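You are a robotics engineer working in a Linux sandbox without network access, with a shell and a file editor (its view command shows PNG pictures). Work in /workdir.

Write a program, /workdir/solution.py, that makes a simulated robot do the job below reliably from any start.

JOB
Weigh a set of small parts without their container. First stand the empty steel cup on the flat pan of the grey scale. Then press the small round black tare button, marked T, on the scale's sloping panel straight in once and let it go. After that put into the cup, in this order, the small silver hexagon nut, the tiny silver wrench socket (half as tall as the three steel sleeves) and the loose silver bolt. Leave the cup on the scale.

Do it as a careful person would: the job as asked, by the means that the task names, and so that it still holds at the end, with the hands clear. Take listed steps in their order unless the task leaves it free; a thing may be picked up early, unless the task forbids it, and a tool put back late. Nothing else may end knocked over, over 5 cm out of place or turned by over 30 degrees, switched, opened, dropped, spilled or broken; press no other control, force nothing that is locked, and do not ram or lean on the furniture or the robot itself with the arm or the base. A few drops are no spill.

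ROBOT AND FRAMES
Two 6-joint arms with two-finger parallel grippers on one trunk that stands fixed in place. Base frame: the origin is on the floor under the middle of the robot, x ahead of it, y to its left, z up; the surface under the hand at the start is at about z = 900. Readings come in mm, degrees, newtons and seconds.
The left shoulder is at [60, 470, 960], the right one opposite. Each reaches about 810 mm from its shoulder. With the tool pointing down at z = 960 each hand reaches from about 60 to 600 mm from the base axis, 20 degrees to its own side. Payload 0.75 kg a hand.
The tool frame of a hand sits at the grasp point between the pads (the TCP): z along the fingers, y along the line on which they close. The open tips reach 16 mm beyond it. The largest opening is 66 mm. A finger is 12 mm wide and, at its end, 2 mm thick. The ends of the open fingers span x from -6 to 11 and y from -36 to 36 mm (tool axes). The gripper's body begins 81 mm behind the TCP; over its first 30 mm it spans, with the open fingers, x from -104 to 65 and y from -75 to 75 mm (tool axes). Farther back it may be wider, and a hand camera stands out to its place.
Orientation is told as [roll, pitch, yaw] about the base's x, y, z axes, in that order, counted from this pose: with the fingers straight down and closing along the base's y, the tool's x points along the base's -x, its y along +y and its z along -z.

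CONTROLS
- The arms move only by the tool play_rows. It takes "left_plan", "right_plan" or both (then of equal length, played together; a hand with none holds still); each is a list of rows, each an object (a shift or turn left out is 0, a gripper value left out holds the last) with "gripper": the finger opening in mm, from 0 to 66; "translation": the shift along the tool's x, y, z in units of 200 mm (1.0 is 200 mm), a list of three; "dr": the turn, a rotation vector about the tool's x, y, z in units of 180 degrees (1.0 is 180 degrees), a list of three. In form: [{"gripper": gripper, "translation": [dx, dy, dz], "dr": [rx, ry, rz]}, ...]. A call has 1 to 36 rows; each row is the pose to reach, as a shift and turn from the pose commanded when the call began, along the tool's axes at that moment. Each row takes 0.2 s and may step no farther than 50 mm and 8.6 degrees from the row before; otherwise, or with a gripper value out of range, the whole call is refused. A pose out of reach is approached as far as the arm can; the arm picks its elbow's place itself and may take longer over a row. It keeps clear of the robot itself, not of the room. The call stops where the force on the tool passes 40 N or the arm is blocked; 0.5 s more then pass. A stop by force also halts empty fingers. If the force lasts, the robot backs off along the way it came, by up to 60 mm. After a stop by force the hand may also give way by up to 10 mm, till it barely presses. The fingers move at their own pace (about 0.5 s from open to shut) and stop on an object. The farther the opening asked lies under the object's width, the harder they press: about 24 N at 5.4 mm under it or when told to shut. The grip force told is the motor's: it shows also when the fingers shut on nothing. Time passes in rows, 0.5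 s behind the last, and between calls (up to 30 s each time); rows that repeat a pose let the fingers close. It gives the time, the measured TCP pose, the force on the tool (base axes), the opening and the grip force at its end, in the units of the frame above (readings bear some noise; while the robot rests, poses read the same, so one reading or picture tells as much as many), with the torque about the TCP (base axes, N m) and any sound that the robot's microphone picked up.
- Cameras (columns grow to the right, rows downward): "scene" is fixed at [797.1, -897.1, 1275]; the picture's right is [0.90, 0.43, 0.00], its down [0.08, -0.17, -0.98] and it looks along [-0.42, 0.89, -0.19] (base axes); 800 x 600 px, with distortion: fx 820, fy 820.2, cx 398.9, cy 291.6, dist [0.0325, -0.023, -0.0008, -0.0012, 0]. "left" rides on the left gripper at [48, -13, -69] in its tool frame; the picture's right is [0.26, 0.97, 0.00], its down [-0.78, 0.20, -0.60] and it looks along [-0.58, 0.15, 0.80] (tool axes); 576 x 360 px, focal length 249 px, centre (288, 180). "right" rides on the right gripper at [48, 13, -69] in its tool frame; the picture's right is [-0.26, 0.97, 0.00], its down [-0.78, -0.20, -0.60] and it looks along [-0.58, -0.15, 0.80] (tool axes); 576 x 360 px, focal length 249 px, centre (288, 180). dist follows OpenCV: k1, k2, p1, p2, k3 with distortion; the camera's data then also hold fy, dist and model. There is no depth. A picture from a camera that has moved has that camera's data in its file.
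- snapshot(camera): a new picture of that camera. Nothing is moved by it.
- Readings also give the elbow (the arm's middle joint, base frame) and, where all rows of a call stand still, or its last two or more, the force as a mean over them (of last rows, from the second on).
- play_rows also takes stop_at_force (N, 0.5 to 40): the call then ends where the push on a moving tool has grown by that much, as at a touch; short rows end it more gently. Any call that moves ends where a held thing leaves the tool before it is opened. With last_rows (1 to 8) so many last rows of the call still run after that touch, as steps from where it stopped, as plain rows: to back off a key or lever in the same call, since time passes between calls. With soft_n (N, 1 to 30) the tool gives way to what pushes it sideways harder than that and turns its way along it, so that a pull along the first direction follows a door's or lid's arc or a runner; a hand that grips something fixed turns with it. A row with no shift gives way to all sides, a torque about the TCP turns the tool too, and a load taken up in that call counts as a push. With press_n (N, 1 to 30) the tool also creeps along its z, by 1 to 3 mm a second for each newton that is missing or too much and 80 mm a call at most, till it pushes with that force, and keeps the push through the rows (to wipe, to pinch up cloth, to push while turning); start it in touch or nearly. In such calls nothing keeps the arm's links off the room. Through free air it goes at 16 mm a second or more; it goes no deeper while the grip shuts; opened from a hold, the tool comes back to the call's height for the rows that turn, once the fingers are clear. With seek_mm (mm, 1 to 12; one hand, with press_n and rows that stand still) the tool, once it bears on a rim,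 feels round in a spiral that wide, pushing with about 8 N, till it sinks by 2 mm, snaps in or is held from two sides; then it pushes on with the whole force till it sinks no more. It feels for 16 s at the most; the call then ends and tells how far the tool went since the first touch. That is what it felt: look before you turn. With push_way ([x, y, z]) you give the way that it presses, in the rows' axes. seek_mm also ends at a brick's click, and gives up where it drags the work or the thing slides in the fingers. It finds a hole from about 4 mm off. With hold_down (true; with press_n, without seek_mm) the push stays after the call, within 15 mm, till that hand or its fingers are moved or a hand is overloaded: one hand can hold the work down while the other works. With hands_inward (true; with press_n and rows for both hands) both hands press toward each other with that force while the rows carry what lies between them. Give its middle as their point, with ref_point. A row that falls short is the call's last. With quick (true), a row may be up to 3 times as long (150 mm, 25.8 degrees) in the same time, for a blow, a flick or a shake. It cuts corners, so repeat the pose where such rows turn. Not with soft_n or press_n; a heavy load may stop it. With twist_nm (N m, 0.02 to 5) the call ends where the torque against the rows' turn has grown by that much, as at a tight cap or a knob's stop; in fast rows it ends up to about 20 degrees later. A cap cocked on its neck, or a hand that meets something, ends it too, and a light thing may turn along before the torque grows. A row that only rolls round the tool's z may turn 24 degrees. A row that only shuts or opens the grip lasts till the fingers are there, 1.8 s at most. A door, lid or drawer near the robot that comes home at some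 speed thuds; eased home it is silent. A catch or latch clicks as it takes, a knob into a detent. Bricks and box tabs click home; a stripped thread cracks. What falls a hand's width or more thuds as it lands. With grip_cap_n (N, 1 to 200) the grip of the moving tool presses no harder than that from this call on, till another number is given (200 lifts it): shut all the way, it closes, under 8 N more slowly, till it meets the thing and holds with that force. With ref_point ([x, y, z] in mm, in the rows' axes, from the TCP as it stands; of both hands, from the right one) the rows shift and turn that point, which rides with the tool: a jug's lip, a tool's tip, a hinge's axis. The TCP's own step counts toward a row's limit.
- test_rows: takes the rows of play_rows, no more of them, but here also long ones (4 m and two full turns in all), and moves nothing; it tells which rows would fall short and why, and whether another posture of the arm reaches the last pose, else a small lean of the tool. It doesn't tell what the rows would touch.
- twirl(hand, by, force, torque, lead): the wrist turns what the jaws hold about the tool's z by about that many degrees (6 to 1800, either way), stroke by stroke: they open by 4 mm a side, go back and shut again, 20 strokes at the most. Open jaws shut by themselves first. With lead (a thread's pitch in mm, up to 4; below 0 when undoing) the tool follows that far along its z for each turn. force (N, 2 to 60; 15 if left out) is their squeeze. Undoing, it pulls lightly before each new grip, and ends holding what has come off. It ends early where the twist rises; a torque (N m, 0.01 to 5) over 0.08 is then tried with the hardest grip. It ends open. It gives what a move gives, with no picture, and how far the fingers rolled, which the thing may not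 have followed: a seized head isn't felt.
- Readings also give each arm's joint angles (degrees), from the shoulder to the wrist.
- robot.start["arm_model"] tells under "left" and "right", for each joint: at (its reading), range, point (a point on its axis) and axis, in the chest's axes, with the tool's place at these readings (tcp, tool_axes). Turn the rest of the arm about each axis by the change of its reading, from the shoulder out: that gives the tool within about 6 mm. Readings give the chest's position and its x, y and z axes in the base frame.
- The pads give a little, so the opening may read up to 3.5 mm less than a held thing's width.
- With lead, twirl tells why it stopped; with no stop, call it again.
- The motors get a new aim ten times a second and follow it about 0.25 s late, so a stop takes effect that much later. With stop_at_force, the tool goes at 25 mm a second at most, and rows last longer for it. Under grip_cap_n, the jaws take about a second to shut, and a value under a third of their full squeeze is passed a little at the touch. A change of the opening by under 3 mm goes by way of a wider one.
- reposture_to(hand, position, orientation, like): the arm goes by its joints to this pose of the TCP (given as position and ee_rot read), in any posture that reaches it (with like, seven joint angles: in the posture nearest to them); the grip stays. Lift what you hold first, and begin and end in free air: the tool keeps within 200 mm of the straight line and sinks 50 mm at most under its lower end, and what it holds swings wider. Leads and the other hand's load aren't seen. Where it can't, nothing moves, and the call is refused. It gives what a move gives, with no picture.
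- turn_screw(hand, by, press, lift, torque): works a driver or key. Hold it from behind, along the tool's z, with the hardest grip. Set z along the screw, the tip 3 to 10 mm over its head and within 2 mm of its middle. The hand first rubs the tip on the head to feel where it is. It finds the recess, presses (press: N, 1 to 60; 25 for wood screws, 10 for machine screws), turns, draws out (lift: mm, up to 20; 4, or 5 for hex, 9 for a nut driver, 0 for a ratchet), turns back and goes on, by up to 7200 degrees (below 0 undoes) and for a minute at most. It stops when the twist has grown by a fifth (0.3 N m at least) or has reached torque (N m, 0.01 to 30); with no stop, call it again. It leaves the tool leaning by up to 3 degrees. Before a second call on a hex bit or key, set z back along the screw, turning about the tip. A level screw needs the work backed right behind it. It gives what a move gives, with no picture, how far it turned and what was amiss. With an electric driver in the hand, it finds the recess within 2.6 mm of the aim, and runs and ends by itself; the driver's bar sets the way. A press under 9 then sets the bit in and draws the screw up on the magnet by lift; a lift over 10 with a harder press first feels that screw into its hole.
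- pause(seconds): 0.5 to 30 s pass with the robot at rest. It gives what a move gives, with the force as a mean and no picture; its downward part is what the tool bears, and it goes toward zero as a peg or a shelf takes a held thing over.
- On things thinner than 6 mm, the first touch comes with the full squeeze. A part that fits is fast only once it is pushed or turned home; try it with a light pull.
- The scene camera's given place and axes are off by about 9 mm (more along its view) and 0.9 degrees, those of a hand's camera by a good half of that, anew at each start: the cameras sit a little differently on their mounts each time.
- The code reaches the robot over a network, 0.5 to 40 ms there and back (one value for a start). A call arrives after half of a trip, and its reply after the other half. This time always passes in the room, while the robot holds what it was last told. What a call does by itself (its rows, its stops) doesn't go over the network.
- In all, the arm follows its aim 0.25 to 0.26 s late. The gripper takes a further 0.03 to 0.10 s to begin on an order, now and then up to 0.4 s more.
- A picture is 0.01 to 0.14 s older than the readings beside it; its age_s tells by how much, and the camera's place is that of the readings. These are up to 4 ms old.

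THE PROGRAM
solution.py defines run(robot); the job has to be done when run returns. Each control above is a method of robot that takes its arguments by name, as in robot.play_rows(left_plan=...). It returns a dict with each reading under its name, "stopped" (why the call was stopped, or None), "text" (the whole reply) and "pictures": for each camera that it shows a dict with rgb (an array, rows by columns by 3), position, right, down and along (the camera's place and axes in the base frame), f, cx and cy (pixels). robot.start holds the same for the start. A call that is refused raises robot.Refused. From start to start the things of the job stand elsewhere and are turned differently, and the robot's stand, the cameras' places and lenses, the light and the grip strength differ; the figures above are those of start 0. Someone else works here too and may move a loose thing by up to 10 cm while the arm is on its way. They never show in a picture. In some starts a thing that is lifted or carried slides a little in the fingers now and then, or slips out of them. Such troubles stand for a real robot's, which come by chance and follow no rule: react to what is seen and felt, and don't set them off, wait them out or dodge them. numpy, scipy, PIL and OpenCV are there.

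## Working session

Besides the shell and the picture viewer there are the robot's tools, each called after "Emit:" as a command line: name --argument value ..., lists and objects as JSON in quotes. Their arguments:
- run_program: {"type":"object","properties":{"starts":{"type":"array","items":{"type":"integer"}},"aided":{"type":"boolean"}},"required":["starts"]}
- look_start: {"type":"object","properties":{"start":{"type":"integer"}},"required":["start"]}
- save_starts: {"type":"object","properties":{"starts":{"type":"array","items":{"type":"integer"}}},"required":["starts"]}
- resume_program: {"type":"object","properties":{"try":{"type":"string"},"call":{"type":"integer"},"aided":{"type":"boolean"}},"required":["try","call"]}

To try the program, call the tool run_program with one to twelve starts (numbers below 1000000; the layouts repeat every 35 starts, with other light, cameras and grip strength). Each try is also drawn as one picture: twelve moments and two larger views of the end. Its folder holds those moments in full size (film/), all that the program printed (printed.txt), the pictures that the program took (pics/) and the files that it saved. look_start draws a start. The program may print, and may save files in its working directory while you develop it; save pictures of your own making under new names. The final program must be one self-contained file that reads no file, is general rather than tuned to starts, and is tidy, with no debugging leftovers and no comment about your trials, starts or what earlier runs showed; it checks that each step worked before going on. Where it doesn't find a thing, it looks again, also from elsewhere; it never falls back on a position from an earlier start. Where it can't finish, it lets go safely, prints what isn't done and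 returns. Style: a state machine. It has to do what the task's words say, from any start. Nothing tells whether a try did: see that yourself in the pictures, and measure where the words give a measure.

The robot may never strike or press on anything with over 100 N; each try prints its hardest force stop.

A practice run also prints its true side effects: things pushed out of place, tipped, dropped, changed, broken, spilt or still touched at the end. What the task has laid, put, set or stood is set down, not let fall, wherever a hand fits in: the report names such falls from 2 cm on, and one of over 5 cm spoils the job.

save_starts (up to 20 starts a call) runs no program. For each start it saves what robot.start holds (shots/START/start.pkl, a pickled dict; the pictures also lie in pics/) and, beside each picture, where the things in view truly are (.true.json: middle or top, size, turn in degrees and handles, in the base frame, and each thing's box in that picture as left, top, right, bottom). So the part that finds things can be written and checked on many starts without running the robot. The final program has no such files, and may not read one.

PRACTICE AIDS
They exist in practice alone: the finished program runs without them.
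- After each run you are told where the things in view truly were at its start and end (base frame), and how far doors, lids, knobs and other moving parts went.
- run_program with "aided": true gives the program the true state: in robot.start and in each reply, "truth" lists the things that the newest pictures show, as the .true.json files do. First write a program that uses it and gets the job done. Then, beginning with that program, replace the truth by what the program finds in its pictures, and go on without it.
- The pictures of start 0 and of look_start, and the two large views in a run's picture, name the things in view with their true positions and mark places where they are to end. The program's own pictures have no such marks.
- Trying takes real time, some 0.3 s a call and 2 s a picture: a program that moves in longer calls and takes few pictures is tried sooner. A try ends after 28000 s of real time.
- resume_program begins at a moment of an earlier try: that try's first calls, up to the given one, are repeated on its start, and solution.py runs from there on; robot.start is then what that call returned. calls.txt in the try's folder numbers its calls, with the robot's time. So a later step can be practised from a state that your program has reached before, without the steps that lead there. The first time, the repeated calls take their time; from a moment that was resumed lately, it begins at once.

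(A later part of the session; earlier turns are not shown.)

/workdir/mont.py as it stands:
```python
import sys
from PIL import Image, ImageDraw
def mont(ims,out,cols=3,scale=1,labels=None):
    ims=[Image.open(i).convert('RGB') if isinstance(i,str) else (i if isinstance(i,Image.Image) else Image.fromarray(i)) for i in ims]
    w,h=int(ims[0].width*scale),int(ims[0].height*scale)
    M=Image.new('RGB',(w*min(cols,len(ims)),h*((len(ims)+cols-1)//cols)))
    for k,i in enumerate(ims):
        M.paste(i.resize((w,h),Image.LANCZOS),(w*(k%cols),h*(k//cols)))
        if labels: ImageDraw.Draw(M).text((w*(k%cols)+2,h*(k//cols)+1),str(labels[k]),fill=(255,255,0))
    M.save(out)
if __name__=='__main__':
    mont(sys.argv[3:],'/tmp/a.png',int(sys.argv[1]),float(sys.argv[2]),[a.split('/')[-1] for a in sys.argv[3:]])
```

```bash
cd /workdir && cat src/c_vision.py
```

```text
# --------------------------------------------------------------------------
# Seeing. Things are found by laying their outlines over a picture's edges.
# A spot is [x, y, z, yaw] of a thing's mark.
# --------------------------------------------------------------------------

EDGE, DARK_LEFT, QUIET = range(3)
FAINT_EDGE = 0.015
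PANEL_SLOPE = 30.7


def strokes(corners, count, kind=EDGE, wall=0.0):
    """Samples along a path: any edge, one that is darker on its left, or none. A wall may fall from it."""
    corners = np.asarray(corners, float)
    steps = np.diff(corners, axis=0)
    points = corners[:-1, None] + steps[:, None] * ((np.arange(count) + 0.5) / count)[:, None]
    ways = np.repeat(unit(steps), count, axis=0)
    return np.c_[points.reshape(-1, 3), ways, np.tile([kind, wall], (len(ways), 1))]


def polygon(radius, corners, z=0.0):
    angles = np.linspace(0, 2 * np.pi, corners + 1)
    return np.c_[radius * np.cos(angles), radius * np.sin(angles), np.full(corners + 1, z)]


def ring(radius, count, kind=EDGE):
    return strokes(polygon(radius, count), 1, kind)


def arch(x, radius, count):
    """The upper half of a circle round the x axis."""
    return strokes(polygon(radius, 2 * count, x)[:count + 1, [2, 0, 1]], 1)


def flanks(back, front, radius, count, kind=EDGE):
    """Both sides of a rod along the x axis, with the ground on their left."""
    return np.r_[strokes([[back, radius, 0], [front, radius, 0]], count, kind),
                 strokes([[front, -radius, 0], [back, -radius, 0]], count, kind)]


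class Shape:
    """The outline of a thing round its mark, which lies `height` over what it rests on.

    The mark is the middle of its top or rim, or of a lying part's axis. A lying thing's axis runs along x.
    It is sought at each of `yaws` in steps of `stride` mm, and fitted to edges blurred by `blur` mm.
    """

    def __init__(self, name, outline, height, yaws=(0,), blur=0.5, stride=1.2, lying=False, slope=0.0):
        outline = np.vstack(outline)
        self.points, self.ways, self.kinds, self.walls = outline[:, :3], outline[:, 3:6], outline[:, 6], outline[:, 7]
        self.name, self.height, self.yaws, self.blur, self.stride, self.lying = name, height, yaws, blur, stride, lying
        self.tilt = turn(1, -slope)
        self.radius = length(self.points[self.kinds != QUIET]).max()

    def axes(self, yaw):
        """The thing's own axes; z runs through it, towards its top, mouth or head."""
        return turn(2, yaw) @ self.tilt @ turn(1, 90 * self.lying)

    def placed(self, spots, eye):
        """Points and directions of the outline at each spot; what lies is rolled to face the eye."""
        axes = turn(2, spots[:, 3]) @ self.tilt
        sight = np.einsum("nij,ni->nj", axes, eye - spots[:, :3])
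        points = self.points
        if self.walls.any():
            points = points - ((sight @ np.cross(self.ways, UP).T > 0) * self.walls)[..., None] * UP
        if self.lying:
            axes = axes @ turn(0, np.degrees(np.arctan2(-sight[:, 1], sight[:, 2])))
        return spots[:, None, :3] + points @ transposed(axes), self.ways @ transposed(axes)


LETTER_T = [[5, 4, 0], [5, -4, 0], [3, -4, 0], [3, -1.1, 0], [-4.2, -1.1, 0],
            [-4.2, 1.1, 0], [3, 1.1, 0], [3, 4, 0], [5, 4, 0]]
NUT_PROFILE = [(-9.6, -8.5), (-4.8, 0), (4.8, 0), (9.6, -8.5)]

BUTTON = Shape("button", [strokes(polygon(8.45, 24), 1, DARK_LEFT, wall=3.5), strokes(LETTER_T, 2, DARK_LEFT),
                          strokes(polygon(14, 12, -3.5), 1, QUIET)], 66.0, range(-40, 41, 20), slope=PANEL_SLOPE)
SLEEVE = Shape("sleeve", [ring(17, 24), ring(10.5, 18), ring(13.7, 12, QUIET)], 55.0, stride=2.0)
CUP = Shape("cup", [ring(35.35, 36), ring(33.4, 36), ring(41, 18, QUIET)], 50.0, stride=2.2)
NUT = Shape("nut", [ring(4.1, 16, DARK_LEFT), strokes(polygon(9.6, 6, -0.7), 4), ring(6.5, 12, QUIET)],
            8.0, (0, 20, 40))
SOCKET = Shape("socket", [ring(8.9, 24), strokes(polygon(7.2, 6), 3), ring(3.6, 12, QUIET)],
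               28.0, (0, 20, 40), blur=0.4, stride=1.0)
BOLT = Shape("bolt", [flanks(-26, 18, 3.4, 8, DARK_LEFT),
                      strokes([[-28.6, -2.6, 4], [-28.6, 2.6, 4]], 4, DARK_LEFT),
                      strokes([[28.7, 5, 8], [28.7, -5, 8]], 4, DARK_LEFT),
                      *[strokes([[22.2, 4 * side, 8], [22.2, 8 * side, 6]], 2) for side in (-1, 1)],
                      flanks(-44, -35, 3.4, 2, QUIET), flanks(38, 47, 3.4, 2, QUIET)],
             8.5, range(0, 180, 10), blur=1.2, stride=3.0, lying=True)
TIPPED_CUP = Shape("cup", [arch(0, 35.35, 20), arch(-49.5, 28.5, 14),
                           *[strokes([[-5, 34 * side, 0], [-47, 28.8 * side, 0]], 10) for side in (-1, 1)],
                           flanks(-75, -62, 27, 3, QUIET), flanks(14, 27, 37, 3, QUIET)],
                   35.0, range(0, 360, 6), blur=0.9, stride=3.5, lying=True, slope=7.5)
TIPPED_SOCKET = Shape("socket", [flanks(-13, 13, 8.7, 7), arch(-14, 8.7, 8), arch(14, 8.7, 8),
                                 flanks(-30, -22, 8.7, 2, QUIET), flanks(22, 30, 8.7, 2, QUIET)],
                      8.9, range(0, 180, 12), blur=0.7, stride=2.0, lying=True)
TIPPED_NUT = Shape("nut", [*[strokes([[x, 3.9 * side, z] for x, z in NUT_PROFILE], 3) for side in (-1, 1)],
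                           *[strokes([[x, -3.5, z], [x, 3.5, z]], 3) for x, z in NUT_PROFILE],
                           strokes(polygon(21, 12, -8.5), 1, QUIET)], 17.0, range(0, 180, 12))

UPRIGHT = {shape.name: shape for shape in (BUTTON, CUP, NUT, SOCKET, BOLT)}
TIPPED = {shape.name: shape for shape in (TIPPED_CUP, TIPPED_NUT, TIPPED_SOCKET)}


def sample(image, pixels):
    """Values of an image at pixels [..., count, 2]."""
    flat = pixels.reshape(-1, pixels.shape[-2], 2).astype(np.float32)
    return cv2.remap(image, flat, None, cv2.INTER_LINEAR).reshape(pixels.shape[:-1] + image.shape[2:])


def climb(merit, start, steps, rounds=14):
    """Pattern search for the top of merit(rows); `steps` holds one first step a row."""
    pattern = grid(*[[0, -1, 1]] * len(steps)) @ steps
    best = np.array(start, float)
    for _ in range(rounds):
        choice = np.argmax(merit(best + pattern))
        best = best + pattern[choice]
        pattern = pattern * (0.9 if choice else 0.5)
    return best


class View:
    """A picture with its camera's place, and with the pixels that the fingers leave free."""

    def __init__(self, picture, eye, axes, free=None):
        self.rgb, self.eye, self.axes = picture["rgb"], eye, axes
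        self.focal, self.centre = picture["f"], np.array([picture["cx"], picture["cy"]]) - 0.5
        grey = self.rgb.mean(axis=2).astype(np.float32)
        self.free = np.ones_like(grey) if free is None else free
        self.grey = np.log(grey + 0.5 * np.median(grey[self.free > 0]) + 1)
        self.cache = {}

    def project(self, points):
        local = (points - self.eye) @ self.axes
        return local[..., :2] / np.maximum(local[..., 2:], 1.0) * self.focal + self.centre

    def on_level(self, pixels, z):
        rays = np.c_[(pixels - self.centre) / self.focal, np.ones(len(pixels))] @ self.axes.T
        return self.eye + rays * ((z - self.eye[2]) / np.minimum(rays[:, 2:], -1e-3))

    def pixels_per_mm(self, point):
        return self.focal / max((point - self.eye) @ self.axes[:, 2], 40.0)

    def colourful(self):
        """Where the picture is far from the grey of steel and bench."""
        tint = np.diff(np.log(cv2.blur(self.rgb, (7, 7)) + 20.0), axis=2)
        return length(tint - np.median(tint[self.free > 0], axis=0)) > 0.45

    def gradient(self, blur):
        blur = round(max(blur, 0.6), 1)
        if blur not in self.cache:
            down, right = np.gradient(cv2.GaussianBlur(self.grey, (0, 0), blur))
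            self.cache[blur] = np.dstack([right * self.free, down * self.free, self.free])
        return self.cache[blur]

    def edges(self, points, ways, kinds, blur):
        """The picture's slope across and along each sample of an outline, and whether it shows."""
        pixels = self.project(points)
        way = self.project(points + 0.1 * ways) - pixels
        way /= np.hypot(way[..., :1], way[..., 1:]) + 1e-9
        right, down, shown = np.moveaxis(sample(self.gradient(blur), pixels), -1, 0)
        across = down * way[..., 0] - right * way[..., 1]
        return np.where(kinds == DARK_LEFT, across, np.abs(across)), right * way[..., 0] + down * way[..., 1], shown

    def match(self, shape, spots, blur):
        """How well (up to 1) the picture's edges follow the outline at each spot."""
        across, along, shown = self.edges(*shape.placed(spots, self.eye), shape.kinds, blur)
        drawn = shape.kinds != QUIET
        unrest = across[:, ~drawn].sum(axis=1) / np.maximum(shown[:, ~drawn].sum(axis=1), 1)
        floor = FAINT_EDGE**2 + unrest[:, None]**2
        agreement = (across * np.abs(across) - along**2) / (across**2 + along**2 + floor)
        return agreement[:, drawn].mean(axis=1) / np.maximum(shown[:, drawn].mean(axis=1), 0.65 if shape is CUP else 1)

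    def refine(self, shape, spot):
        """The best spot near the given one, and its match."""
        scale = self.pixels_per_mm(spot[:3])
        blur, step = shape.blur * scale, max(0.45 * shape.stride, 0.8 / scale)
        steps = np.array([[step, 0, 0, 0], [0, step, 0, 0], [0, 0, 0, np.degrees(step / shape.radius)]])

        def strength(spots):
            across, along, _ = self.edges(*shape.placed(spots, self.eye), shape.kinds, blur)
            return np.sqrt(np.maximum(across - 0.5 * np.abs(along), 0) + FAINT_EDGE) @ (shape.kinds != QUIET)

        best = climb(strength, spot, steps if len(shape.yaws) > 1 else steps[:2])
        return best, self.match(shape, best[None], blur)[0]

    def search(self, shape, z, wanted, count=3):
        """The best [(spot, match)] with the mark at height z, among the places that are wanted."""
        height, width = self.grey.shape
        stride = max(1.2, shape.stride * self.focal / max(1.15 * (self.eye[2] - z), 80.0))
        pixels = grid(np.arange(0, width, stride), np.arange(0, height, stride))
        places = self.on_level(pixels, z)
        sight = unit(self.eye - places)
        cells = tuple(pixels.astype(int).T[::-1])
        keep = wanted(places) & (sight @ shape.tilt[:, 2] > 0.55) & (sight[:, 2] > 0.3) & ~self.colourful()[cells]
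        if not keep.any():
            return []
        scale = self.pixels_per_mm(np.median(places[keep], axis=0))
        blur = 0.5 * shape.stride * scale
        if shape is not CUP:
            slope = length(self.gradient(blur)[..., :2])
            busy = cv2.GaussianBlur(np.float32(slope > FAINT_EDGE), (0, 0), 7 * scale) * self.free
            keep &= busy[cells] > 0.25
        places = places[keep]
        if not len(places):
            return []
        matches = np.array([
            np.concatenate([self.match(shape, np.c_[batch, np.full(len(batch), yaw)], blur)
                            for batch in np.array_split(places, len(places) // 400 + 1)])
            for yaw in shape.yaws])
        best, found = matches.max(axis=0), []
        while len(found) < count and best.max() > 0.15:
            index = best.argmax()
            yaw = shape.yaws[matches[:, index].argmax()]
            fits = [self.refine(shape, np.r_[places[index], yaw + half]) for half in (0, 180)[:1 + (shape is BOLT)]]
            found.append(max(fits, key=lambda fit: fit[1]))
            best[length(places - places[index]) < 5] = 0
        return sorted(found, key=lambda fit: -fit[1])


def finger_edges(gap, side, back):
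    """Points, `back` mm from a finger's end, on its four long edges: front inner and outer, then the rear ones."""
    back = np.asarray(back, float)
    return np.array([np.c_[x, side * (gap / 2 + y), 14.5 - back]
                     for x in (7.85 + 0.203 * back, -1.8 - 0.368 * back)
                     for y in (0.101 * back, 2.43 + 0.426 * np.minimum(back, 60))])


def knuckle(gap, side):
    """Corners of the bulge at a finger's root, on the camera's side."""
    return np.array([[x, side * (gap / 2 + y), z] for y in (5, 29)
                     for x, z in ((19, -38), (34, -57), (37, -63), (36, -69), (0, -71))], float)


def free_pixels(picture, mount, gap):
    """1 where the camera sees past the fingers, else 0."""
    view = View(picture, *mount)
    hidden = np.zeros(view.grey.shape, np.uint8)
    for side in (-1, 1):
        for solid in (finger_edges(gap, side, [0, 85]).reshape(-1, 3), knuckle(gap, side)):
            cv2.fillConvexPoly(hidden, cv2.convexHull(view.project(solid).astype(np.int32)), 1)
    hidden[[0, -1]] = hidden[:, [0, -1]] = 1
    return np.float32(1 - cv2.dilate(hidden, np.ones((7, 7), np.uint8)))


def fit_mount(picture, mount, gap):
    """The camera's true place and axes on the hand, from where its picture shows the open fingers."""
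    lines = []
    for side in (-1, 1):
        edges = finger_edges(gap, side, [0, 2, 34, 55])
        lines += [strokes(edges[1, [1, 2]], 14), strokes(edges[2, [1, 3]], 14), strokes(edges[[0, 2], 0], 8)[1:-1]]
    points, ways = np.hsplit(np.vstack(lines)[:, :6], 2)
    view = View(picture, *mount)
    shifts = grid(range(-12, 13), range(-12, 13), np.arange(-21, 22, 1.5)) @ mount[1].T
    strength = np.sqrt(view.edges(points - shifts[:, None], ways, EDGE, 2.0)[0]).mean(axis=1)
    change = np.r_[shifts[strength.argmax()], 0, 0, 0]
    view.grey, view.cache = np.exp(view.grey), {}

    def remount(change):
        view.eye = mount[0] + change[:3]
        view.axes = Rotation.from_rotvec(change[3:], degrees=True).as_matrix() @ mount[1]
        return view.project(points)

    for span in (6, 4, 3, 2):
        pixels = remount(change)
        normals = unit(view.project(points + 0.1 * ways) - pixels)[:, ::-1] * [1, -1]
        offsets = np.arange(-span, span + 0.01, 0.1)
        slopes = sample(view.gradient(0.8), pixels[:, None] + offsets[:, None] * normals[:, None])[..., :2]
        slopes = np.abs(np.einsum("nki,ni->nk", slopes, normals))
        peaks = np.maximum(slopes - 0.7 * slopes.max(axis=1, keepdims=True), 0) + 1e-9
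        seen = pixels + (peaks @ offsets / peaks.sum(axis=1))[:, None] * normals
        change = least_squares(lambda c: np.r_[((remount(c) - seen) * normals).sum(axis=1), c[:3] / 13, c[3:] / 1.2],
                               change, loss="soft_l1", f_scale=0.4).x
    remount(change)
    return view.eye, view.axes
```

```bash
cd /workdir && cat src/e_world.py src/f_plan.py
```

```text
# --------------------------------------------------------------------------
# What is where. Each sighting also helps to calibrate the arm that made it.
# --------------------------------------------------------------------------

BENCH_Z, PAN_Z = 900.0, 1005.0

# Rectangles (middle, half size) of the scale, counted from its button: x to its back, y to its left.
SCALE_BODY = np.array([[126.0, 60], [164, 160]])
SCALE_PAN = np.array([[166.0, 60], [112, 158]])
SCALE_COLUMN = np.array([[305.0, 60], [25, 110]])
DISPLAY_X, DISPLAY_Z = 294.0, 1279.0

WEAK_MATCH, FAIR_MATCH = 0.4, 0.55
LIKELY, SURE = 0.15, 0.3  # evidence, summed over looks from what their matches have above a weak one
USUAL_OFFSETS = np.array([1.0, 0.6, 0.6, 2.5, 2.5, 2.5])

Fit = namedtuple("Fit", "shape look spot match")
Sighting = namedtuple("Sighting", "mark arm joints ray")


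def outside(points, rectangle):
    """How far each point lies outside a rectangle."""
    return (np.abs(points[..., :2] - rectangle[0]) - rectangle[1]).max(axis=-1)


class Mark:
    """A thing, for as long as it rests at one spot."""

    def __init__(self, shape, spot):
        self.shape, self.spot = shape, np.array(spot, float)
        self.level = self.spot[2] - shape.height

    def clearance(self, points):
        local = (points - self.spot[:3]) @ turn(2, self.spot[3])
        if self.shape is BOLT:
            beside = outside(local, [[0, 0], [BOLT.radius, 9]])
        else:
            beside = length(local[..., :2]) - self.shape.radius
        return np.maximum(beside, points[..., 2] - self.level - max(self.shape.height, 18))


def grouped(fits, spread=6.0):
    """[(evidence, fits)], best first, for the places at which fits from different looks agree."""
    fits, groups = sorted(fits, key=lambda fit: fit.match), []
    while fits:
        near = [fit.shape is fits[-1].shape and length(fit.spot[:3] - fits[-1].spot[:3]) < spread for fit in fits]
        best = {fit.look: fit for fit, close in zip(fits, near) if close}
        group = sorted(best.values(), key=lambda fit: -fit.match)
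        groups.append((length([fit.match - WEAK_MATCH for fit in group]), group))
        fits = [fit for fit, close in zip(fits, near) if not close]
    return sorted(groups, key=lambda group: -group[0])


class World:
    def __init__(self, arms):
        self.arms, self.survey, self.sightings = arms, [], []
        self.marks, self.sleeves = {}, []
        self.scale = None

    def in_scale(self, points):
        return (points - self.scale[:3]) @ turn(2, self.scale[3])

    def from_scale(self, x, y, z):
        return np.r_[(self.scale[:3] + turn(2, self.scale[3]) @ [x, y, 0])[:2], z]

    def scale_clearance(self, points):
        local = self.in_scale(points)
        over = np.maximum(local @ BUTTON.tilt[:, 2], points[..., 2] - PAN_Z)
        return np.minimum(np.maximum(outside(local, SCALE_BODY), over), outside(local, SCALE_COLUMN))

    def clearance(self, points, but=None):
        """How far each point is from the bench, the scale and all things but the one named."""
        others = self.sleeves + [mark for name, mark in self.marks.items() if name not in (but, "button")]
        return np.min([points[..., 2] - BENCH_Z, self.scale_clearance(points)]
                      + [mark.clearance(points) for mark in others], axis=0)

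    def may_rest(self, places, level, eye):
        """Whether a thing on that level could be at each place and be seen there."""
        if self.scale is None:
            return places[:, 0] > 200
        local = self.in_scale(places)
        if level == PAN_Z:
            return outside(local, SCALE_PAN) < 0
        sight = places + (eye - places) * (PAN_Z - 5 - places[:, 2:]) / (eye[2] - places[:, 2:])
        return (local[:, 0] > -160) & (outside(local, SCALE_BODY) > 0) & (self.scale_clearance(sight) > 0)

    def fits(self, shape, looks, level=BENCH_Z):
        """Where each look may show the shape on that level."""
        fits = []
        for look in looks:
            view = look.view()
            found = view.search(shape, level + shape.height, lambda places: self.may_rest(places, level, view.eye))
            fits += [Fit(shape, look, spot, match) for spot, match in found if match > WEAK_MATCH]
        return fits

    def is_new(self, fit):
        """Whether the fit lies clear of the other things, where the survey showed nothing like it."""
        if self.clearance(fit.spot[:3], fit.shape.name) < 1:
            return False
        return all(look.view().refine(fit.shape, fit.spot)[1] < fit.match - 0.15 for look in self.survey)

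    def identify(self, fits, needed=LIKELY, spread=6.0):
        """Mark the thing where its fits agree best, if that gives the evidence needed."""
        groups = grouped(fits, spread)
        trace_groups(groups)  # DEV
        if not groups or groups[0][0] < needed:
            return False
        best = groups[0][1]
        self.marks[best[0].shape.name] = mark = Mark(best[0].shape, best[0].spot)
        for fit in best:
            if fit.match > FAIR_MATCH:
                self.note(mark, fit.look, fit.spot)
        return True

    def track(self, name, look, radius):
        """Find a marked thing again within a radius. Gives how far it has shifted, or None."""
        mark = self.marks[name]
        found = look.view().search(mark.shape, mark.spot[2], lambda places: length(places - mark.spot[:3]) < radius)
        trace_fit(mark, look, found)  # DEV
        if not found:
            return None
        spot, match = found[0]
        shift = length(spot[:2] - mark.spot[:2])
        if match < (WEAK_MATCH if shift < 3 else FAIR_MATCH):
            return None
        if shift > 5:
            self.marks[name] = mark = Mark(mark.shape, spot)
        mark.spot[3] = spot[3]
        self.note(mark, look, spot)
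        self.adjust()
        return shift

    def note(self, mark, look, spot):
        place, axes = forward(look.joints + look.arm.offsets, look.arm.shoulder)
        ray = unit((spot[:3] - place) @ axes - look.arm.mount[0])
        self.sightings.append(Sighting(mark, look.arm, look.joints, ray))

    def adjust(self):
        """Solve for the joint offsets and the marks' places that best explain all sightings."""
        marks = list(dict.fromkeys(seen.mark for seen in self.sightings))
        if not marks:
            return
        which, arm, joints, rays, shoulders, eyes, doubt = map(np.array, zip(*[
            (marks.index(seen.mark), self.arms.index(seen.arm), seen.joints, seen.ray, seen.arm.shoulder,
             seen.arm.mount[0], 3.0 if seen.mark.shape.lying else 1.0) for seen in self.sightings]))
        spots = np.array([mark.spot for mark in marks])

        def misses(values):
            offsets, places = values[:12].reshape(2, 6), np.c_[values[12:].reshape(-1, 2), spots[:, 2]]
            place, axes = forward(joints + offsets[arm], shoulders)
            sight = np.einsum("nij,ni->nj", axes, places[which] - place) - eyes
            miss = (unit(sight) - rays) / (doubt * (0.3 / length(sight) + 0.002))[:, None]
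            self.misses = length(miss)  # DEV
            softened = miss / (1 + length(miss)[:, None]**2 / 2)**0.3
            return np.r_[softened.ravel(), (offsets / USUAL_OFFSETS).ravel()]

        values = least_squares(misses, np.r_[self.arms[0].offsets, self.arms[1].offsets, spots[:, :2].ravel()]).x
        self.arms[0].offsets, self.arms[1].offsets = values[:6], values[6:12]
        for mark, place in zip(marks, values[12:].reshape(-1, 2)):
            mark.spot[:2] = place
        trace("adjust", values[:6], values[6:12], "n", len(which), "miss", np.percentile(self.misses, [50, 90, 100]), self.misses[-1:])  # DEV

    def place_scale(self, looks):
        """Turn the scale about its button till the pan's edges fit the looks."""
        button = self.marks["button"].spot
        corners = np.c_[SCALE_PAN[0] + SCALE_PAN[1] * [[1, 1], [-1, 1], [-1, -1], [1, -1]], [PAN_Z - 3 - button[2]] * 4]
        pan = Shape("pan", [strokes(corners, 30)], PAN_Z - BENCH_Z)
        spots = button + grid([0], [0], [0], np.arange(-15, 15, 0.25))
        self.scale = spots[np.argmax(sum(np.maximum(look.view().match(pan, spots, 1.5), 0) for look in looks))]
        trace("scale", self.scale, button)  # DEV

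    def map_out(self, looks):
        """Calibrate the arms on the plainest things, then mark the scale and all else that the looks show."""
        self.survey, self.sightings = self.survey + looks, []
        for shape in (CUP, NUT, SOCKET, BUTTON):
            self.identify(self.fits(shape, self.survey), SURE, spread=60.0)
        self.adjust()
        self.marks, self.sightings = {}, []
        if not self.identify(self.fits(BUTTON, self.survey)):
            raise Setback("the scale's button is not to be seen")
        self.place_scale(self.survey)
        for shape in (CUP, NUT, SOCKET, BOLT):
            self.identify(self.fits(shape, self.survey))
        groups = grouped(self.fits(SLEEVE, self.survey))
        trace_groups(groups)  # DEV
        self.sleeves = [Mark(SLEEVE, fits[0].spot) for evidence, fits in groups if evidence > LIKELY]
        self.adjust()

    def display(self, look):
        """The glowing text of the scale's display, seen straight on at 2 pixels a mm."""
        across, up = np.meshgrid(np.arange(55, -55, -0.5), np.arange(28, -28, -0.5))
        middle = self.from_scale(DISPLAY_X, SCALE_COLUMN[0, 1], DISPLAY_Z)
        points = middle + across[..., None] * turn(2, self.scale[3])[:, 1] + up[..., None] * UP
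        red, green, _ = np.moveaxis(sample(look.picture["rgb"], look.view().project(points)).astype(np.float32), 2, 0)
        glow = cv2.dilate(np.uint8((green > 1.15 * red + 10) & (green > 0.4 * green.max())), np.ones((5, 5)))
        trace_display(look, glow * green)  # DEV
        if glow.sum() < 200:
            raise Setback("the scale's display cannot be read")
        return cv2.GaussianBlur(glow * green, (0, 0), 1.5)


def same_text(one, other):
    margin = 12
    trace("same_text", float(cv2.matchTemplate(one, other[margin:-margin, margin:-margin], cv2.TM_CCOEFF_NORMED).max()) * 100)  # DEV
    return cv2.matchTemplate(one, other[margin:-margin, margin:-margin], cv2.TM_CCOEFF_NORMED).max() > 0.97


# --------------------------------------------------------------------------
# Planning: the hand's poses for taking, carrying and letting go.
# --------------------------------------------------------------------------

FINGERTIP = np.array([3.0, 0, 16])  # midway between the fingers' ends, in the tool's frame
FAR_LOOK, NEAR_LOOK = 80.0, 36.0
CUP_MOUTH, CUP_PINCH, CUP_FLARE, CUP_FLOOR = 33.0, 32.0, 7.5, 4.0

# width: of the thing where it is pinched. opening: of the fingers as they come.
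# pinch: how far that place lies from the mark along the thing's axis. depth: how far the fingertips pass it.
# step: between the ways to pinch it, round its axis. release: height of the pinch over the cup's floor when let go.
# rings: its bulk, as (distance from the mark along the axis, radius).
Grip = namedtuple("Grip", "width opening pinch depth step release rings")
CUP_GRIP = Grip(4.0, 28.0, -18.0, 5.0, 15, None, [(0, 35.4), (-50, 28.5)])
GRIPS = {CUP: CUP_GRIP, TIPPED_CUP: CUP_GRIP,
         NUT: Grip(17.0, 36.0, -4.0, 5.0, 60, 18.0, [(0, 9.8), (-8, 9.8)]),
         TIPPED_NUT: Grip(8.0, 30.0, -8.5, 6.0, 180, 19.0, [(0, 6), (-8.5, 10), (-17, 6)]),
         SOCKET: Grip(18.0, 38.0, -12.0, 5.0, 15, 26.0, [(0, 9), (-28, 9)]),
         TIPPED_SOCKET: Grip(18.0, 38.0, 0.0, 7.0, 7.5, 24.0, [(14, 9), (-14, 9)]),
         BOLT: Grip(10.0, 28.0, 3.0, 8.0, 7.5, 29.0, [(-29, 5), (22, 9.8), (29, 9.8)])}
BOLT_RAKE = 28.0  # a bolt held this aslant goes into the cup end first

Plan = namedtuple("Plan", "cost arm pose")


class Load:
    """A held thing: its mark and its axes in the tool's frame."""

    def __init__(self, mark, arm):
        pose = arm.pose
        self.name, self.grip = mark.shape.name, GRIPS[mark.shape]
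        self.axes = arm.axes(pose).T @ mark.shape.axes(mark.spot[3])
        self.mark = (mark.spot[:3] - pose[:3]) @ arm.axes(pose)
        if self.name != "cup":
            self.mark[1] -= self.pinch[1]
        trace("load", self.pinch, self.axes[:, 2])  # DEV

    @property
    def pinch(self):
        return self.mark + self.grip.pinch * self.axes[:, 2]

    @property
    def points(self):
        return self.mark + np.vstack([polygon(radius, 10, z) for z, radius in self.grip.rings]) @ self.axes.T


def hand_points(gap):
    """Points on the fingers, and on the rail, the cameras and the wrist, in the tool's frame."""
    fingers = np.vstack([finger_edges(gap, side, [-1, 12, 25, 40, 60]).reshape(-1, 3) for side in (-1, 1)])
    body = np.vstack([knuckle(gap, -1), knuckle(gap, 1), grid([-30, 30], [-75, -40, 0, 40, 75], [-81]),
                      grid([40, 70], [-27, 0, 27], [-62]), grid([70], [-27, 27], [-95]),
                      grid([-104, -70], [-21, 21], [-96]), grid([-125], [-21, 21], [-125]),
                      polygon(40, 6, -150), polygon(40, 6, -215)])
    return fingers, body


def carried(points, poses, axes):
    """Points of the tool's frame, in the base frame at each pose."""
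    return poses[..., None, :3] + points @ transposed(axes)


def crowding(world, arm, poses, gap, mark):
    """A cost for how near the hand comes to anything but the marked thing and the level that it rests on."""
    fingers, body = (carried(points, poses, arm.axes(poses)) for points in hand_points(gap))
    fingers[..., 2] = np.maximum(fingers[..., 2], mark.level + 12)
    fingers, body = (world.clearance(points, mark.shape.name).min(axis=1) for points in (fingers, body))
    return 0.6 * np.maximum(12 - np.minimum(fingers, body - 6), 0)**2


def cheapest(world, arm, poses, costs, mark):
    """The plan for the pose that costs least, counting its lean and the room on the way to it."""
    usable = arm.reaches(poses) & arm.reaches(arm.backed(poses, NEAR_LOOK))
    if not usable.any():
        return Plan(np.inf, arm, None)
    poses, opening = poses[usable], GRIPS[mark.shape].opening
    costs = costs[usable] + length(poses[:, 3:5])**2 / 50
    for back, gap in ((0, opening), (NEAR_LOOK, opening), (FAR_LOOK, OPEN)):
        costs = costs + crowding(world, arm, arm.drawn_in(arm.backed(poses, back)), gap, mark)
    return Plan(costs.min(), arm, poses[costs.argmin()])


def plan_grasp(world, arm, mark, habit=None):
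    """The best way for this arm to pinch the thing; one like the pose `habit` is favoured."""
    grip, own, is_cup = GRIPS[mark.shape], mark.shape.axes(mark.spot[3]), mark.shape.name == "cup"
    slants = (-CUP_FLARE, CUP_FLARE) if is_cup else (-7, 0, 7) if grip.step >= 60 else (0,)
    pitches = range(-54, 55, 3) if is_cup else range(-144, 145, 3)
    around, slant, pitch = grid(np.arange(0, 360, grip.step), slants, pitches).T
    axes = own @ turn(2, around) @ turn(0, slant) @ turn(1, pitch) @ FINGERS_DOWN
    places = mark.spot[:3] + grip.pinch * own[:, 2] - axes @ (FINGERTIP - grip.depth * UP)
    if is_cup:
        places -= CUP_PINCH * np.sign(slant)[:, None] * (own @ turn(2, around))[..., 1]
    tips = carried(FINGERTIP + grid([-5, 5], [-grip.width / 2 - 2, grip.width / 2 + 2], [0]), places, axes)
    places[:, 2] += np.maximum(mark.level - 1 - tips[..., 2].min(axis=1), 0)

    unevenness = np.abs(axes[:, 2, 1])
    steepness = (axes @ unit(arm.mount[0] - NEAR_LOOK * UP))[:, 2]
    costs = 40 * unevenness + 100 * np.maximum(0.75 - steepness, 0)
    if mark.shape is BOLT:
        rake = np.abs(pitch) - 90
        costs += 1.3 * np.maximum(BOLT_RAKE - np.abs(rake), 0) + 4 * (rake > 0)
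    sound = (axes[:, 2, 2] < -0.57) & (unevenness < 0.3) & (steepness > 0.55)
    poses, costs = arm.pose_of(places[sound], axes[sound]), costs[sound]
    if habit is not None:
        costs += np.minimum(0.3 * length(poses[:, 3:] - habit[3:]), 10)
    return cheapest(world, arm, poses, costs, mark)


def plan_setting(world, arm, load, spots):
    """The best way to set the load down upright at one of the spots."""
    shape = UPRIGHT[load.name]
    axes = shape.axes(spots[:, 3]) @ load.axes.T
    poses = arm.pose_of(spots[:, :3] - axes @ load.mark, axes)
    return cheapest(world, arm, poses, 0.1 * length(poses[:, 3:] - arm.goal[3:]), Mark(shape, spots[0]))


def plan_carry(world, arm, load, stations):
    """Poses through the stations, no higher than the hand and its load need to pass over everything."""
    poses = arm.path(stations, 12.0)
    points = np.vstack([*hand_points(arm.gap), load.points])
    for _ in range(40):
        bulk = carried(points, poses, arm.axes(poses))
        low = (world.clearance(bulk, load.name) < 16) | (bulk[..., 2] < BENCH_Z + 32)
        poses[low.any(axis=1), 2] += 5
        poses = arm.drawn_in(poses)
    rows = np.arange(len(poses))
    poses[:, 2] = (poses[:, 2] - 20 * np.maximum(np.abs(rows[:, None] - rows) - 1, 0)).max(axis=1)
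    return [arm.backed(arm.goal, 0, max(poses[0, 2] - arm.goal[2], 0)), *poses, stations[-1]]


def plan_release(world, arm, load):
    """The pose low in the cup that leaves the most room round the fingers and the part.

    The socket goes to the cup's far side, and the bolt's lower end to its near side.
    """
    cup, grip = world.marks["cup"], load.grip
    away = unit(cup.spot[:2] - arm.shoulder[:2])
    poses = grid(*cup.spot[:2, None], [cup.level + CUP_FLOOR + grip.release],
                 range(-10, 41, 5), range(-20, 21, 10), range(-160, 161, 20))
    poses[:, :3] -= arm.axes(poses) @ load.pinch
    poses = poses[arm.reaches(poses) & arm.reaches(poses + np.r_[10 * away, 60, 0, 0, 0])]
    poses = (poses[:, None] + grid(range(-8, 15, 2), range(-8, 9, 2), *[[0]] * 4)).reshape(-1, 6)
    axes = arm.axes(poses)
    fingers = np.vstack([finger_edges(grip.width + 5, side, range(0, 51, 5))[1::2].reshape(-1, 3) for side in (-1, 1)])
    fingers, part = (carried(points, poses, axes) - cup.spot[:3] for points in (fingers, load.points))

    def from_wall(points):
        return CUP_MOUTH + np.tan(np.radians(CUP_FLARE)) * np.minimum(points[..., 2], 0) - length(points[..., :2])

    room = np.minimum(np.maximum(from_wall(fingers), fingers[..., 2]).min(axis=1), from_wall(part).min(axis=1))
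    costs = 0.02 * length(poses[:, 3:5]) + 0.002 * np.abs(poses[:, 5] - arm.goal[5]) - np.minimum(room, 5)
    if load.name == "socket":
        costs -= 0.25 * part.mean(axis=1)[:, :2] @ away
    if load.name == "bolt":
        along = axes @ load.axes[:, 2]
        costs -= np.sign(along[:, 2]) * (along[:, :2] @ away)
    trace("release", poses[costs.argmin()], "room", room[costs.argmin()], "part", part[costs.argmin()].mean(axis=0), (axes[costs.argmin()] @ load.axes)[:, 2])  # DEV
    return poses[costs.argmin()]
```

```bash
cd /workdir && cat dev/hooks.py tr.sh build.sh lk.py; ./tr.sh 9:22 '=====|EVENT|Setback|same_text|release|INHAND' 220
```

```text
import pickle as _pk, traceback as _tb, time as _time
from PIL import Image as _Im, ImageDraw as _Dr
np.set_printoptions(precision=1, suppress=True, linewidth=220)
_out = open('trace.txt', 'w', buffering=1); _LOOKS = []; _MOVES = []; _CROPS = []; _TR = {}; _STATE = ['']; _N = [0]
def trace(*a):
    if a[0] == '=====': _STATE[0] = a[1].name + ' ' + ' '.join(a[2][:1]); a = a + ('call', _N[0], 'cpu %.0f' % _time.process_time())
    print(*[('%.2f' % x if isinstance(x, float) else x) for x in a], file=_out)
def trace_call(arm, r):
    _N[0] += 1
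    if r['stopped'] or r.get('heard'): trace('  EVENT call', _N[0], 't', r['time'], 'at', arm.pose, 'gap', arm.gap, (r['stopped'] or '')[:70], r.get('heard', ''))
def trace_move(arm, poses, r):
    _MOVES.append(dict(n=_N[0], side=arm.side, aim=arm.aim, wanted=arm.wanted, slack=arm.slack, joints=arm.joints, trim=arm.trim, reply={k: v for k, v in r.items() if k != 'truth'}, rows=len(poses), err=arm.pose - poses[-1], goal=poses[-1], tag=_STATE[0]))
    trace(' ', _N[0], arm.side[0], len(poses), poses[-1], 'err', arm.pose - poses[-1], 'F', np.array(r[arm.side + '_ft_force']).round(), 'gap', arm.gap, 't', r['time'])
def trace_display(look, g):
    J = _Im.new('RGB', (130, 130)); J.paste(_Im.fromarray(np.uint8(g)).resize((130, 66)), (0, 30)); _Dr.Draw(J).text((2, 1), '%d %s' % (look.index, _STATE[0]), fill=(255, 255, 0)); _CROPS.append(J)
def trace_look(look, r):
    _N[0] += 1; look.index = len(_LOOKS); look.tag = _STATE[0]; look.gap = look.arm.gap; look.truth = r.get('truth', []); _LOOKS.append(look); ch = []
    for t in look.truth:
        n = {'steel cup': 'cup', 'parts scale tare button': 'button'}.get(t['name'], t['name'])
        if n in ('cup', 'nut', 'socket', 'bolt', 'button'):
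            v = (t['centre'], t.get('yaw'), t.get('tilt'), t.get('now'))
            if _TR.get(n) != v: ch.append('%s %s y%s t%s %s' % (n, *v[:3], v[3] or ''))
            _TR[n] = v
            p, A = forward(look.joints + look.arm.offsets, look.arm.shoulder)
            if look.gap < 22 and length(t['centre'] - p) < 60 and n == _STATE[0].split()[-1]: ch.append('INHAND %s' % ((t['centre'] - p) @ A))
    trace('  look', look.index, 'TRUE' if ch else '', *ch)
def _crop(look, shape, spot, text, n=130):
    v = look.view(); u = v.project(spot[:3]); s = n / 2 / (shape.radius * 1.5 * v.pixels_per_mm(spot[:3])); A = np.array([[s, 0, n / 2 - s * u[0]], [0, s, n / 2 - s * u[1]]])
    J = cv2.warpAffine(v.rgb, A, (n, n), flags=cv2.INTER_CUBIC)
    for u in v.project(shape.placed(spot[None], v.eye)[0][0])[shape.kinds != QUIET]: cv2.circle(J, tuple(int(x) for x in np.clip((A @ np.r_[u, 1]) * 16, -1e5, 1e5)), 12, (255, 0, 0), -1, cv2.LINE_AA, 4)
    J = _Im.fromarray(J); _Dr.Draw(J).text((2, 1), '%d %s' % (look.index, text), fill=(255, 255, 0)); _CROPS.append(J)
def trace_groups(groups):
    if not groups: return trace('groups none')
    shape = groups[0][1][0].shape
    trace('groups', shape.name, *['%.2f%s %s %s |' % (e, ' TIPPED' * (g[0].shape in TIPPED.values()), g[0].spot.round(), ','.join('%d:%.2f' % (f.look.index, f.match) for f in g[:3])) for e, g in groups[:4 if shape is SLEEVE else 2]], 'true', _TR.get(shape.name, [''])[0])
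    _crop(groups[0][1][0].look, shape, groups[0][1][0].spot, 'ev %.2f' % groups[0][0])
def trace_fit(mark, look, found):
    trace('fit', mark.shape.name, 'was', mark.spot, *['%s %.2f' % (s - mark.spot, m) for s, m in found[:2]], 'true', _TR.get(mark.shape.name, [''])[0])
    _crop(look, mark.shape, found[0][0] if found else mark.spot, '%.2f' % found[0][1] if found else 'none')
_run = run
def run(robot):
    try: _run(robot)
    except Exception: print(_tb.format_exc()[-600:]); trace(_tb.format_exc())
    finally:
        trace('end cpu', _time.process_time())
        _pk.dump([dict(side=l.arm.side, picture=dict(l.picture, rgb=cv2.imencode('.png', l.picture['rgb'])[1]), joints=l.joints, gap=l.gap, truth=l.truth, tag=l.tag, offsets=l.arm.offsets, mount=l.arm.mount, shoulder=l.arm.shoulder) for l in _LOOKS], open('looks.pkl', 'wb'))
        _pk.dump(_MOVES, open('moves.pkl', 'wb'))
        M = _Im.new('RGB', (130 * 12, 130 * max(1, (len(_CROPS) + 11) // 12)))
        for k, J in enumerate(_CROPS): M.paste(J, (130 * (k % 12), 130 * (k // 12)))
        M.save('fits.png')
#!/bin/bash
# tr.sh run:start [pattern]
d=$(ls -d runs/*${1/:/_start}); grep -E "${2:-=====|TRUE|stopped|groups|^fit|plans|scale|Error|Setback}" $d/trace.txt | sed -e 's/\.0\b//g' -e 's/  */ /g' -e "s/State\.//" -e "s/'//g" | cut -c1-${3:-170}
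#!/bin/bash
cd /workdir
cat src/*.py | grep -v '# DEV$' > k.py
if [ "$1" = final ]; then cp k.py solution.py; else cat src/*.py dev/hooks.py $1 > solution.py; fi
python3 -m py_compile solution.py && wc -l k.py
import os; os.environ['OMP_NUM_THREADS']=os.environ['OPENBLAS_NUM_THREADS']='1'
import sys,pickle,glob,types,functools
from k import *
from mont import mont
np.set_printoptions(precision=1,suppress=True,linewidth=200)
def rdir(run): return glob.glob(f'runs/*{run.replace(":","_start")}')[0]
@functools.lru_cache(2)
def looks(run):
    o=[]; A={}
    for i,d in enumerate(pickle.load(open(rdir(run)+'/looks.pkl','rb'))):
        l=Look.__new__(Look); l.arm=A.setdefault(d['side'],Arm.__new__(Arm)); l.arm.__dict__.update(side=d['side'],offsets=d['offsets'],mount=d['mount'],shoulder=d['shoulder'])
        l.picture=dict(d['picture'],rgb=cv2.imdecode(d['picture']['rgb'],1)); l.joints=d['joints']; l.free=free_pixels(l.picture,d['mount'],d['gap']); l.gap=d['gap']; l.tag=d['tag']; l.index=i
        l.truth={t['name']:t for t in d['truth']}; o.append(l)
    return o
def crop(v,shape,spot,n=150,dots=True):
    u=v.project(spot[:3]); s=n/2/(shape.radius*1.5*v.pixels_per_mm(spot[:3])); A=np.array([[s,0,n/2-s*u[0]],[0,s,n/2-s*u[1]]])
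    J=cv2.warpAffine(v.rgb,A,(n,n),flags=cv2.INTER_CUBIC)
    if dots:
        for u in v.project(shape.placed(spot[None],v.eye)[0][0])[shape.kinds!=QUIET]: cv2.circle(J,tuple(int(x) for x in np.clip((A@np.r_[u,1])*16,-1e5,1e5)),12,(255,0,0),-1,cv2.LINE_AA,4)
    return J
if __name__=='__main__':
    L=looks(sys.argv[1])
    if len(sys.argv)>4: L=[L[i] for i in eval(sys.argv[4]) if i<len(L)]
    mont([l.picture['rgb'] for l in L],'/tmp/a.png',int(sys.argv[2]),float(sys.argv[3]),[f'{l.index} {l.arm.side} {l.tag}' for l in L])
===== SURVEY [cup, button, nut, socket, bolt] call 0 cpu 1
===== CHOOSE [cup, button, nut, socket, bolt] call 30 cpu 76
===== APPROACH [cup, button, nut, socket, bolt] call 30 cpu 76
===== GRASP [cup, button, nut, socket, bolt] call 37 cpu 76
 look 16 TRUE cup [517, 191, 925] y-5 t1 INHAND [ 12.5 -32.3 20.8]
 look 17 TRUE cup [515, 192, 946] y-5 t0 INHAND [ 12.6 -31.4 32.7]
===== CHOOSE [cup, button, nut, socket, bolt] call 44 cpu 76
===== STAND_CUP [cup, button, nut, socket, bolt] call 44 cpu 76
 look 18 TRUE cup [526, 451, 1038] y30 t0 INHAND [ 12. -30.6 34.1]
 look 19 TRUE cup [523, 451, 1032] y30 t3 INHAND [ 12.2 -30.7 33.1]
===== CHECK [cup, button, nut, socket, bolt] call 53 cpu 77
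same_text 64.28
same_text 64.28
===== CHOOSE [button, nut, socket, bolt] call 55 cpu 77
===== TARE [button, nut, socket, bolt] call 55 cpu 77
 EVENT call 63 t 139.90 at [384.3 395. 993. 30.4 6.4 11.6] gap 0.00 click
===== CHECK [button, nut, socket, bolt] call 64 cpu 77
same_text 63.99
same_text 99.02
===== CHOOSE [nut, socket, bolt] call 67 cpu 77
===== APPROACH [nut, socket, bolt] call 67 cpu 77
===== GRASP [nut, socket, bolt] call 74 cpu 77
 look 27 TRUE nut [504, 260, 904] y2 t1 INHAND [13.2 -1.1 11.7]
 look 28 TRUE nut [503, 248, 936] y2 t2 INHAND [12.6 -0.7 11.9]
===== CHOOSE [nut, socket, bolt] call 81 cpu 77
===== FILL [nut, socket, bolt] call 81 cpu 77
release [ 530.3 459.2 1042.3 10. 0. 0. ] room 4.37 part [ 4.4 -0.8 -28. ] [0.2 0.1 1. ]
 look 29 TRUE nut [497, 449, 1115] y-63 t2 INHAND [ 5.5 -9.5 15.8]
 look 30 TRUE nut [526, 450, 1027] y-63 t11 INHAND [ 5. -9.4 15.1]
===== CHECK [nut, socket, bolt] call 96 cpu 79
same_text 65.66
same_text 66.24
===== CHOOSE [socket, bolt] call 98 cpu 79
===== APPROACH [socket, bolt] call 98 cpu 79
===== GRASP [socket, bolt] call 105 cpu 79
 look 35 TRUE INHAND [ 9.7 -5. 13.2]
 look 36 TRUE socket [402, 82, 947] y12 t0 INHAND [10.2 -5.5 13.5]
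===== CHOOSE [socket, bolt] call 112 cpu 79
===== FILL [socket, bolt] call 112 cpu 79
release [ 534.5 459.1 1046.5 15. 0. 0. ] room 4.50 part [ 11.3 -0. -21.7] [-0.3 0. 1. ]
 look 37 TRUE socket [499, 448, 1117] y-2 t20 INHAND [ 3.5 -9.5 13. ]
 look 38 TRUE socket [534, 449, 1035] y-2 t15 INHAND [ 3.3 -9.1 12.4]
===== CHECK [socket, bolt] call 127 cpu 80
same_text 89.46
same_text 66.69
===== CHOOSE [bolt] call 129 cpu 80
===== APPROACH [bolt] call 129 cpu 80
===== GRASP [bolt] call 137 cpu 81
 look 43 TRUE bolt [504, 22, 909] y-159 t1 INHAND [-6.3 5. 3.8]
 look 44 TRUE bolt [487, 23, 930] y-158 t1 INHAND [-5.9 4.6 4.3]
===== CHOOSE [bolt] call 144 cpu 81
===== FILL [bolt] call 144 cpu 81
release [ 525.3 458.5 1047.4 15. 0. 0. ] room 5.44 part [ -0.3 -0. -20.7] [-0.7 0. -0.7]
 look 45 TRUE bolt [497, 450, 1120] y-2 t54 INHAND [ 1.5 -9.3 7.9]
 look 46 TRUE cup [525, 449, 1030] y29 t0 nut [527, 449, 1013] y-62 t0 socket [541, 448, 1029] y-2 t21 bolt [526, 448, 1043] y-3 t49 INHAND [ 0.7 -9.7 8. ]
===== CHECK [bolt] call 159 cpu 82
same_text 92.93
same_text 61.13
===== CHOOSE [] call 161 cpu 82
===== WITHDRAW [] call 161 cpu 82
```

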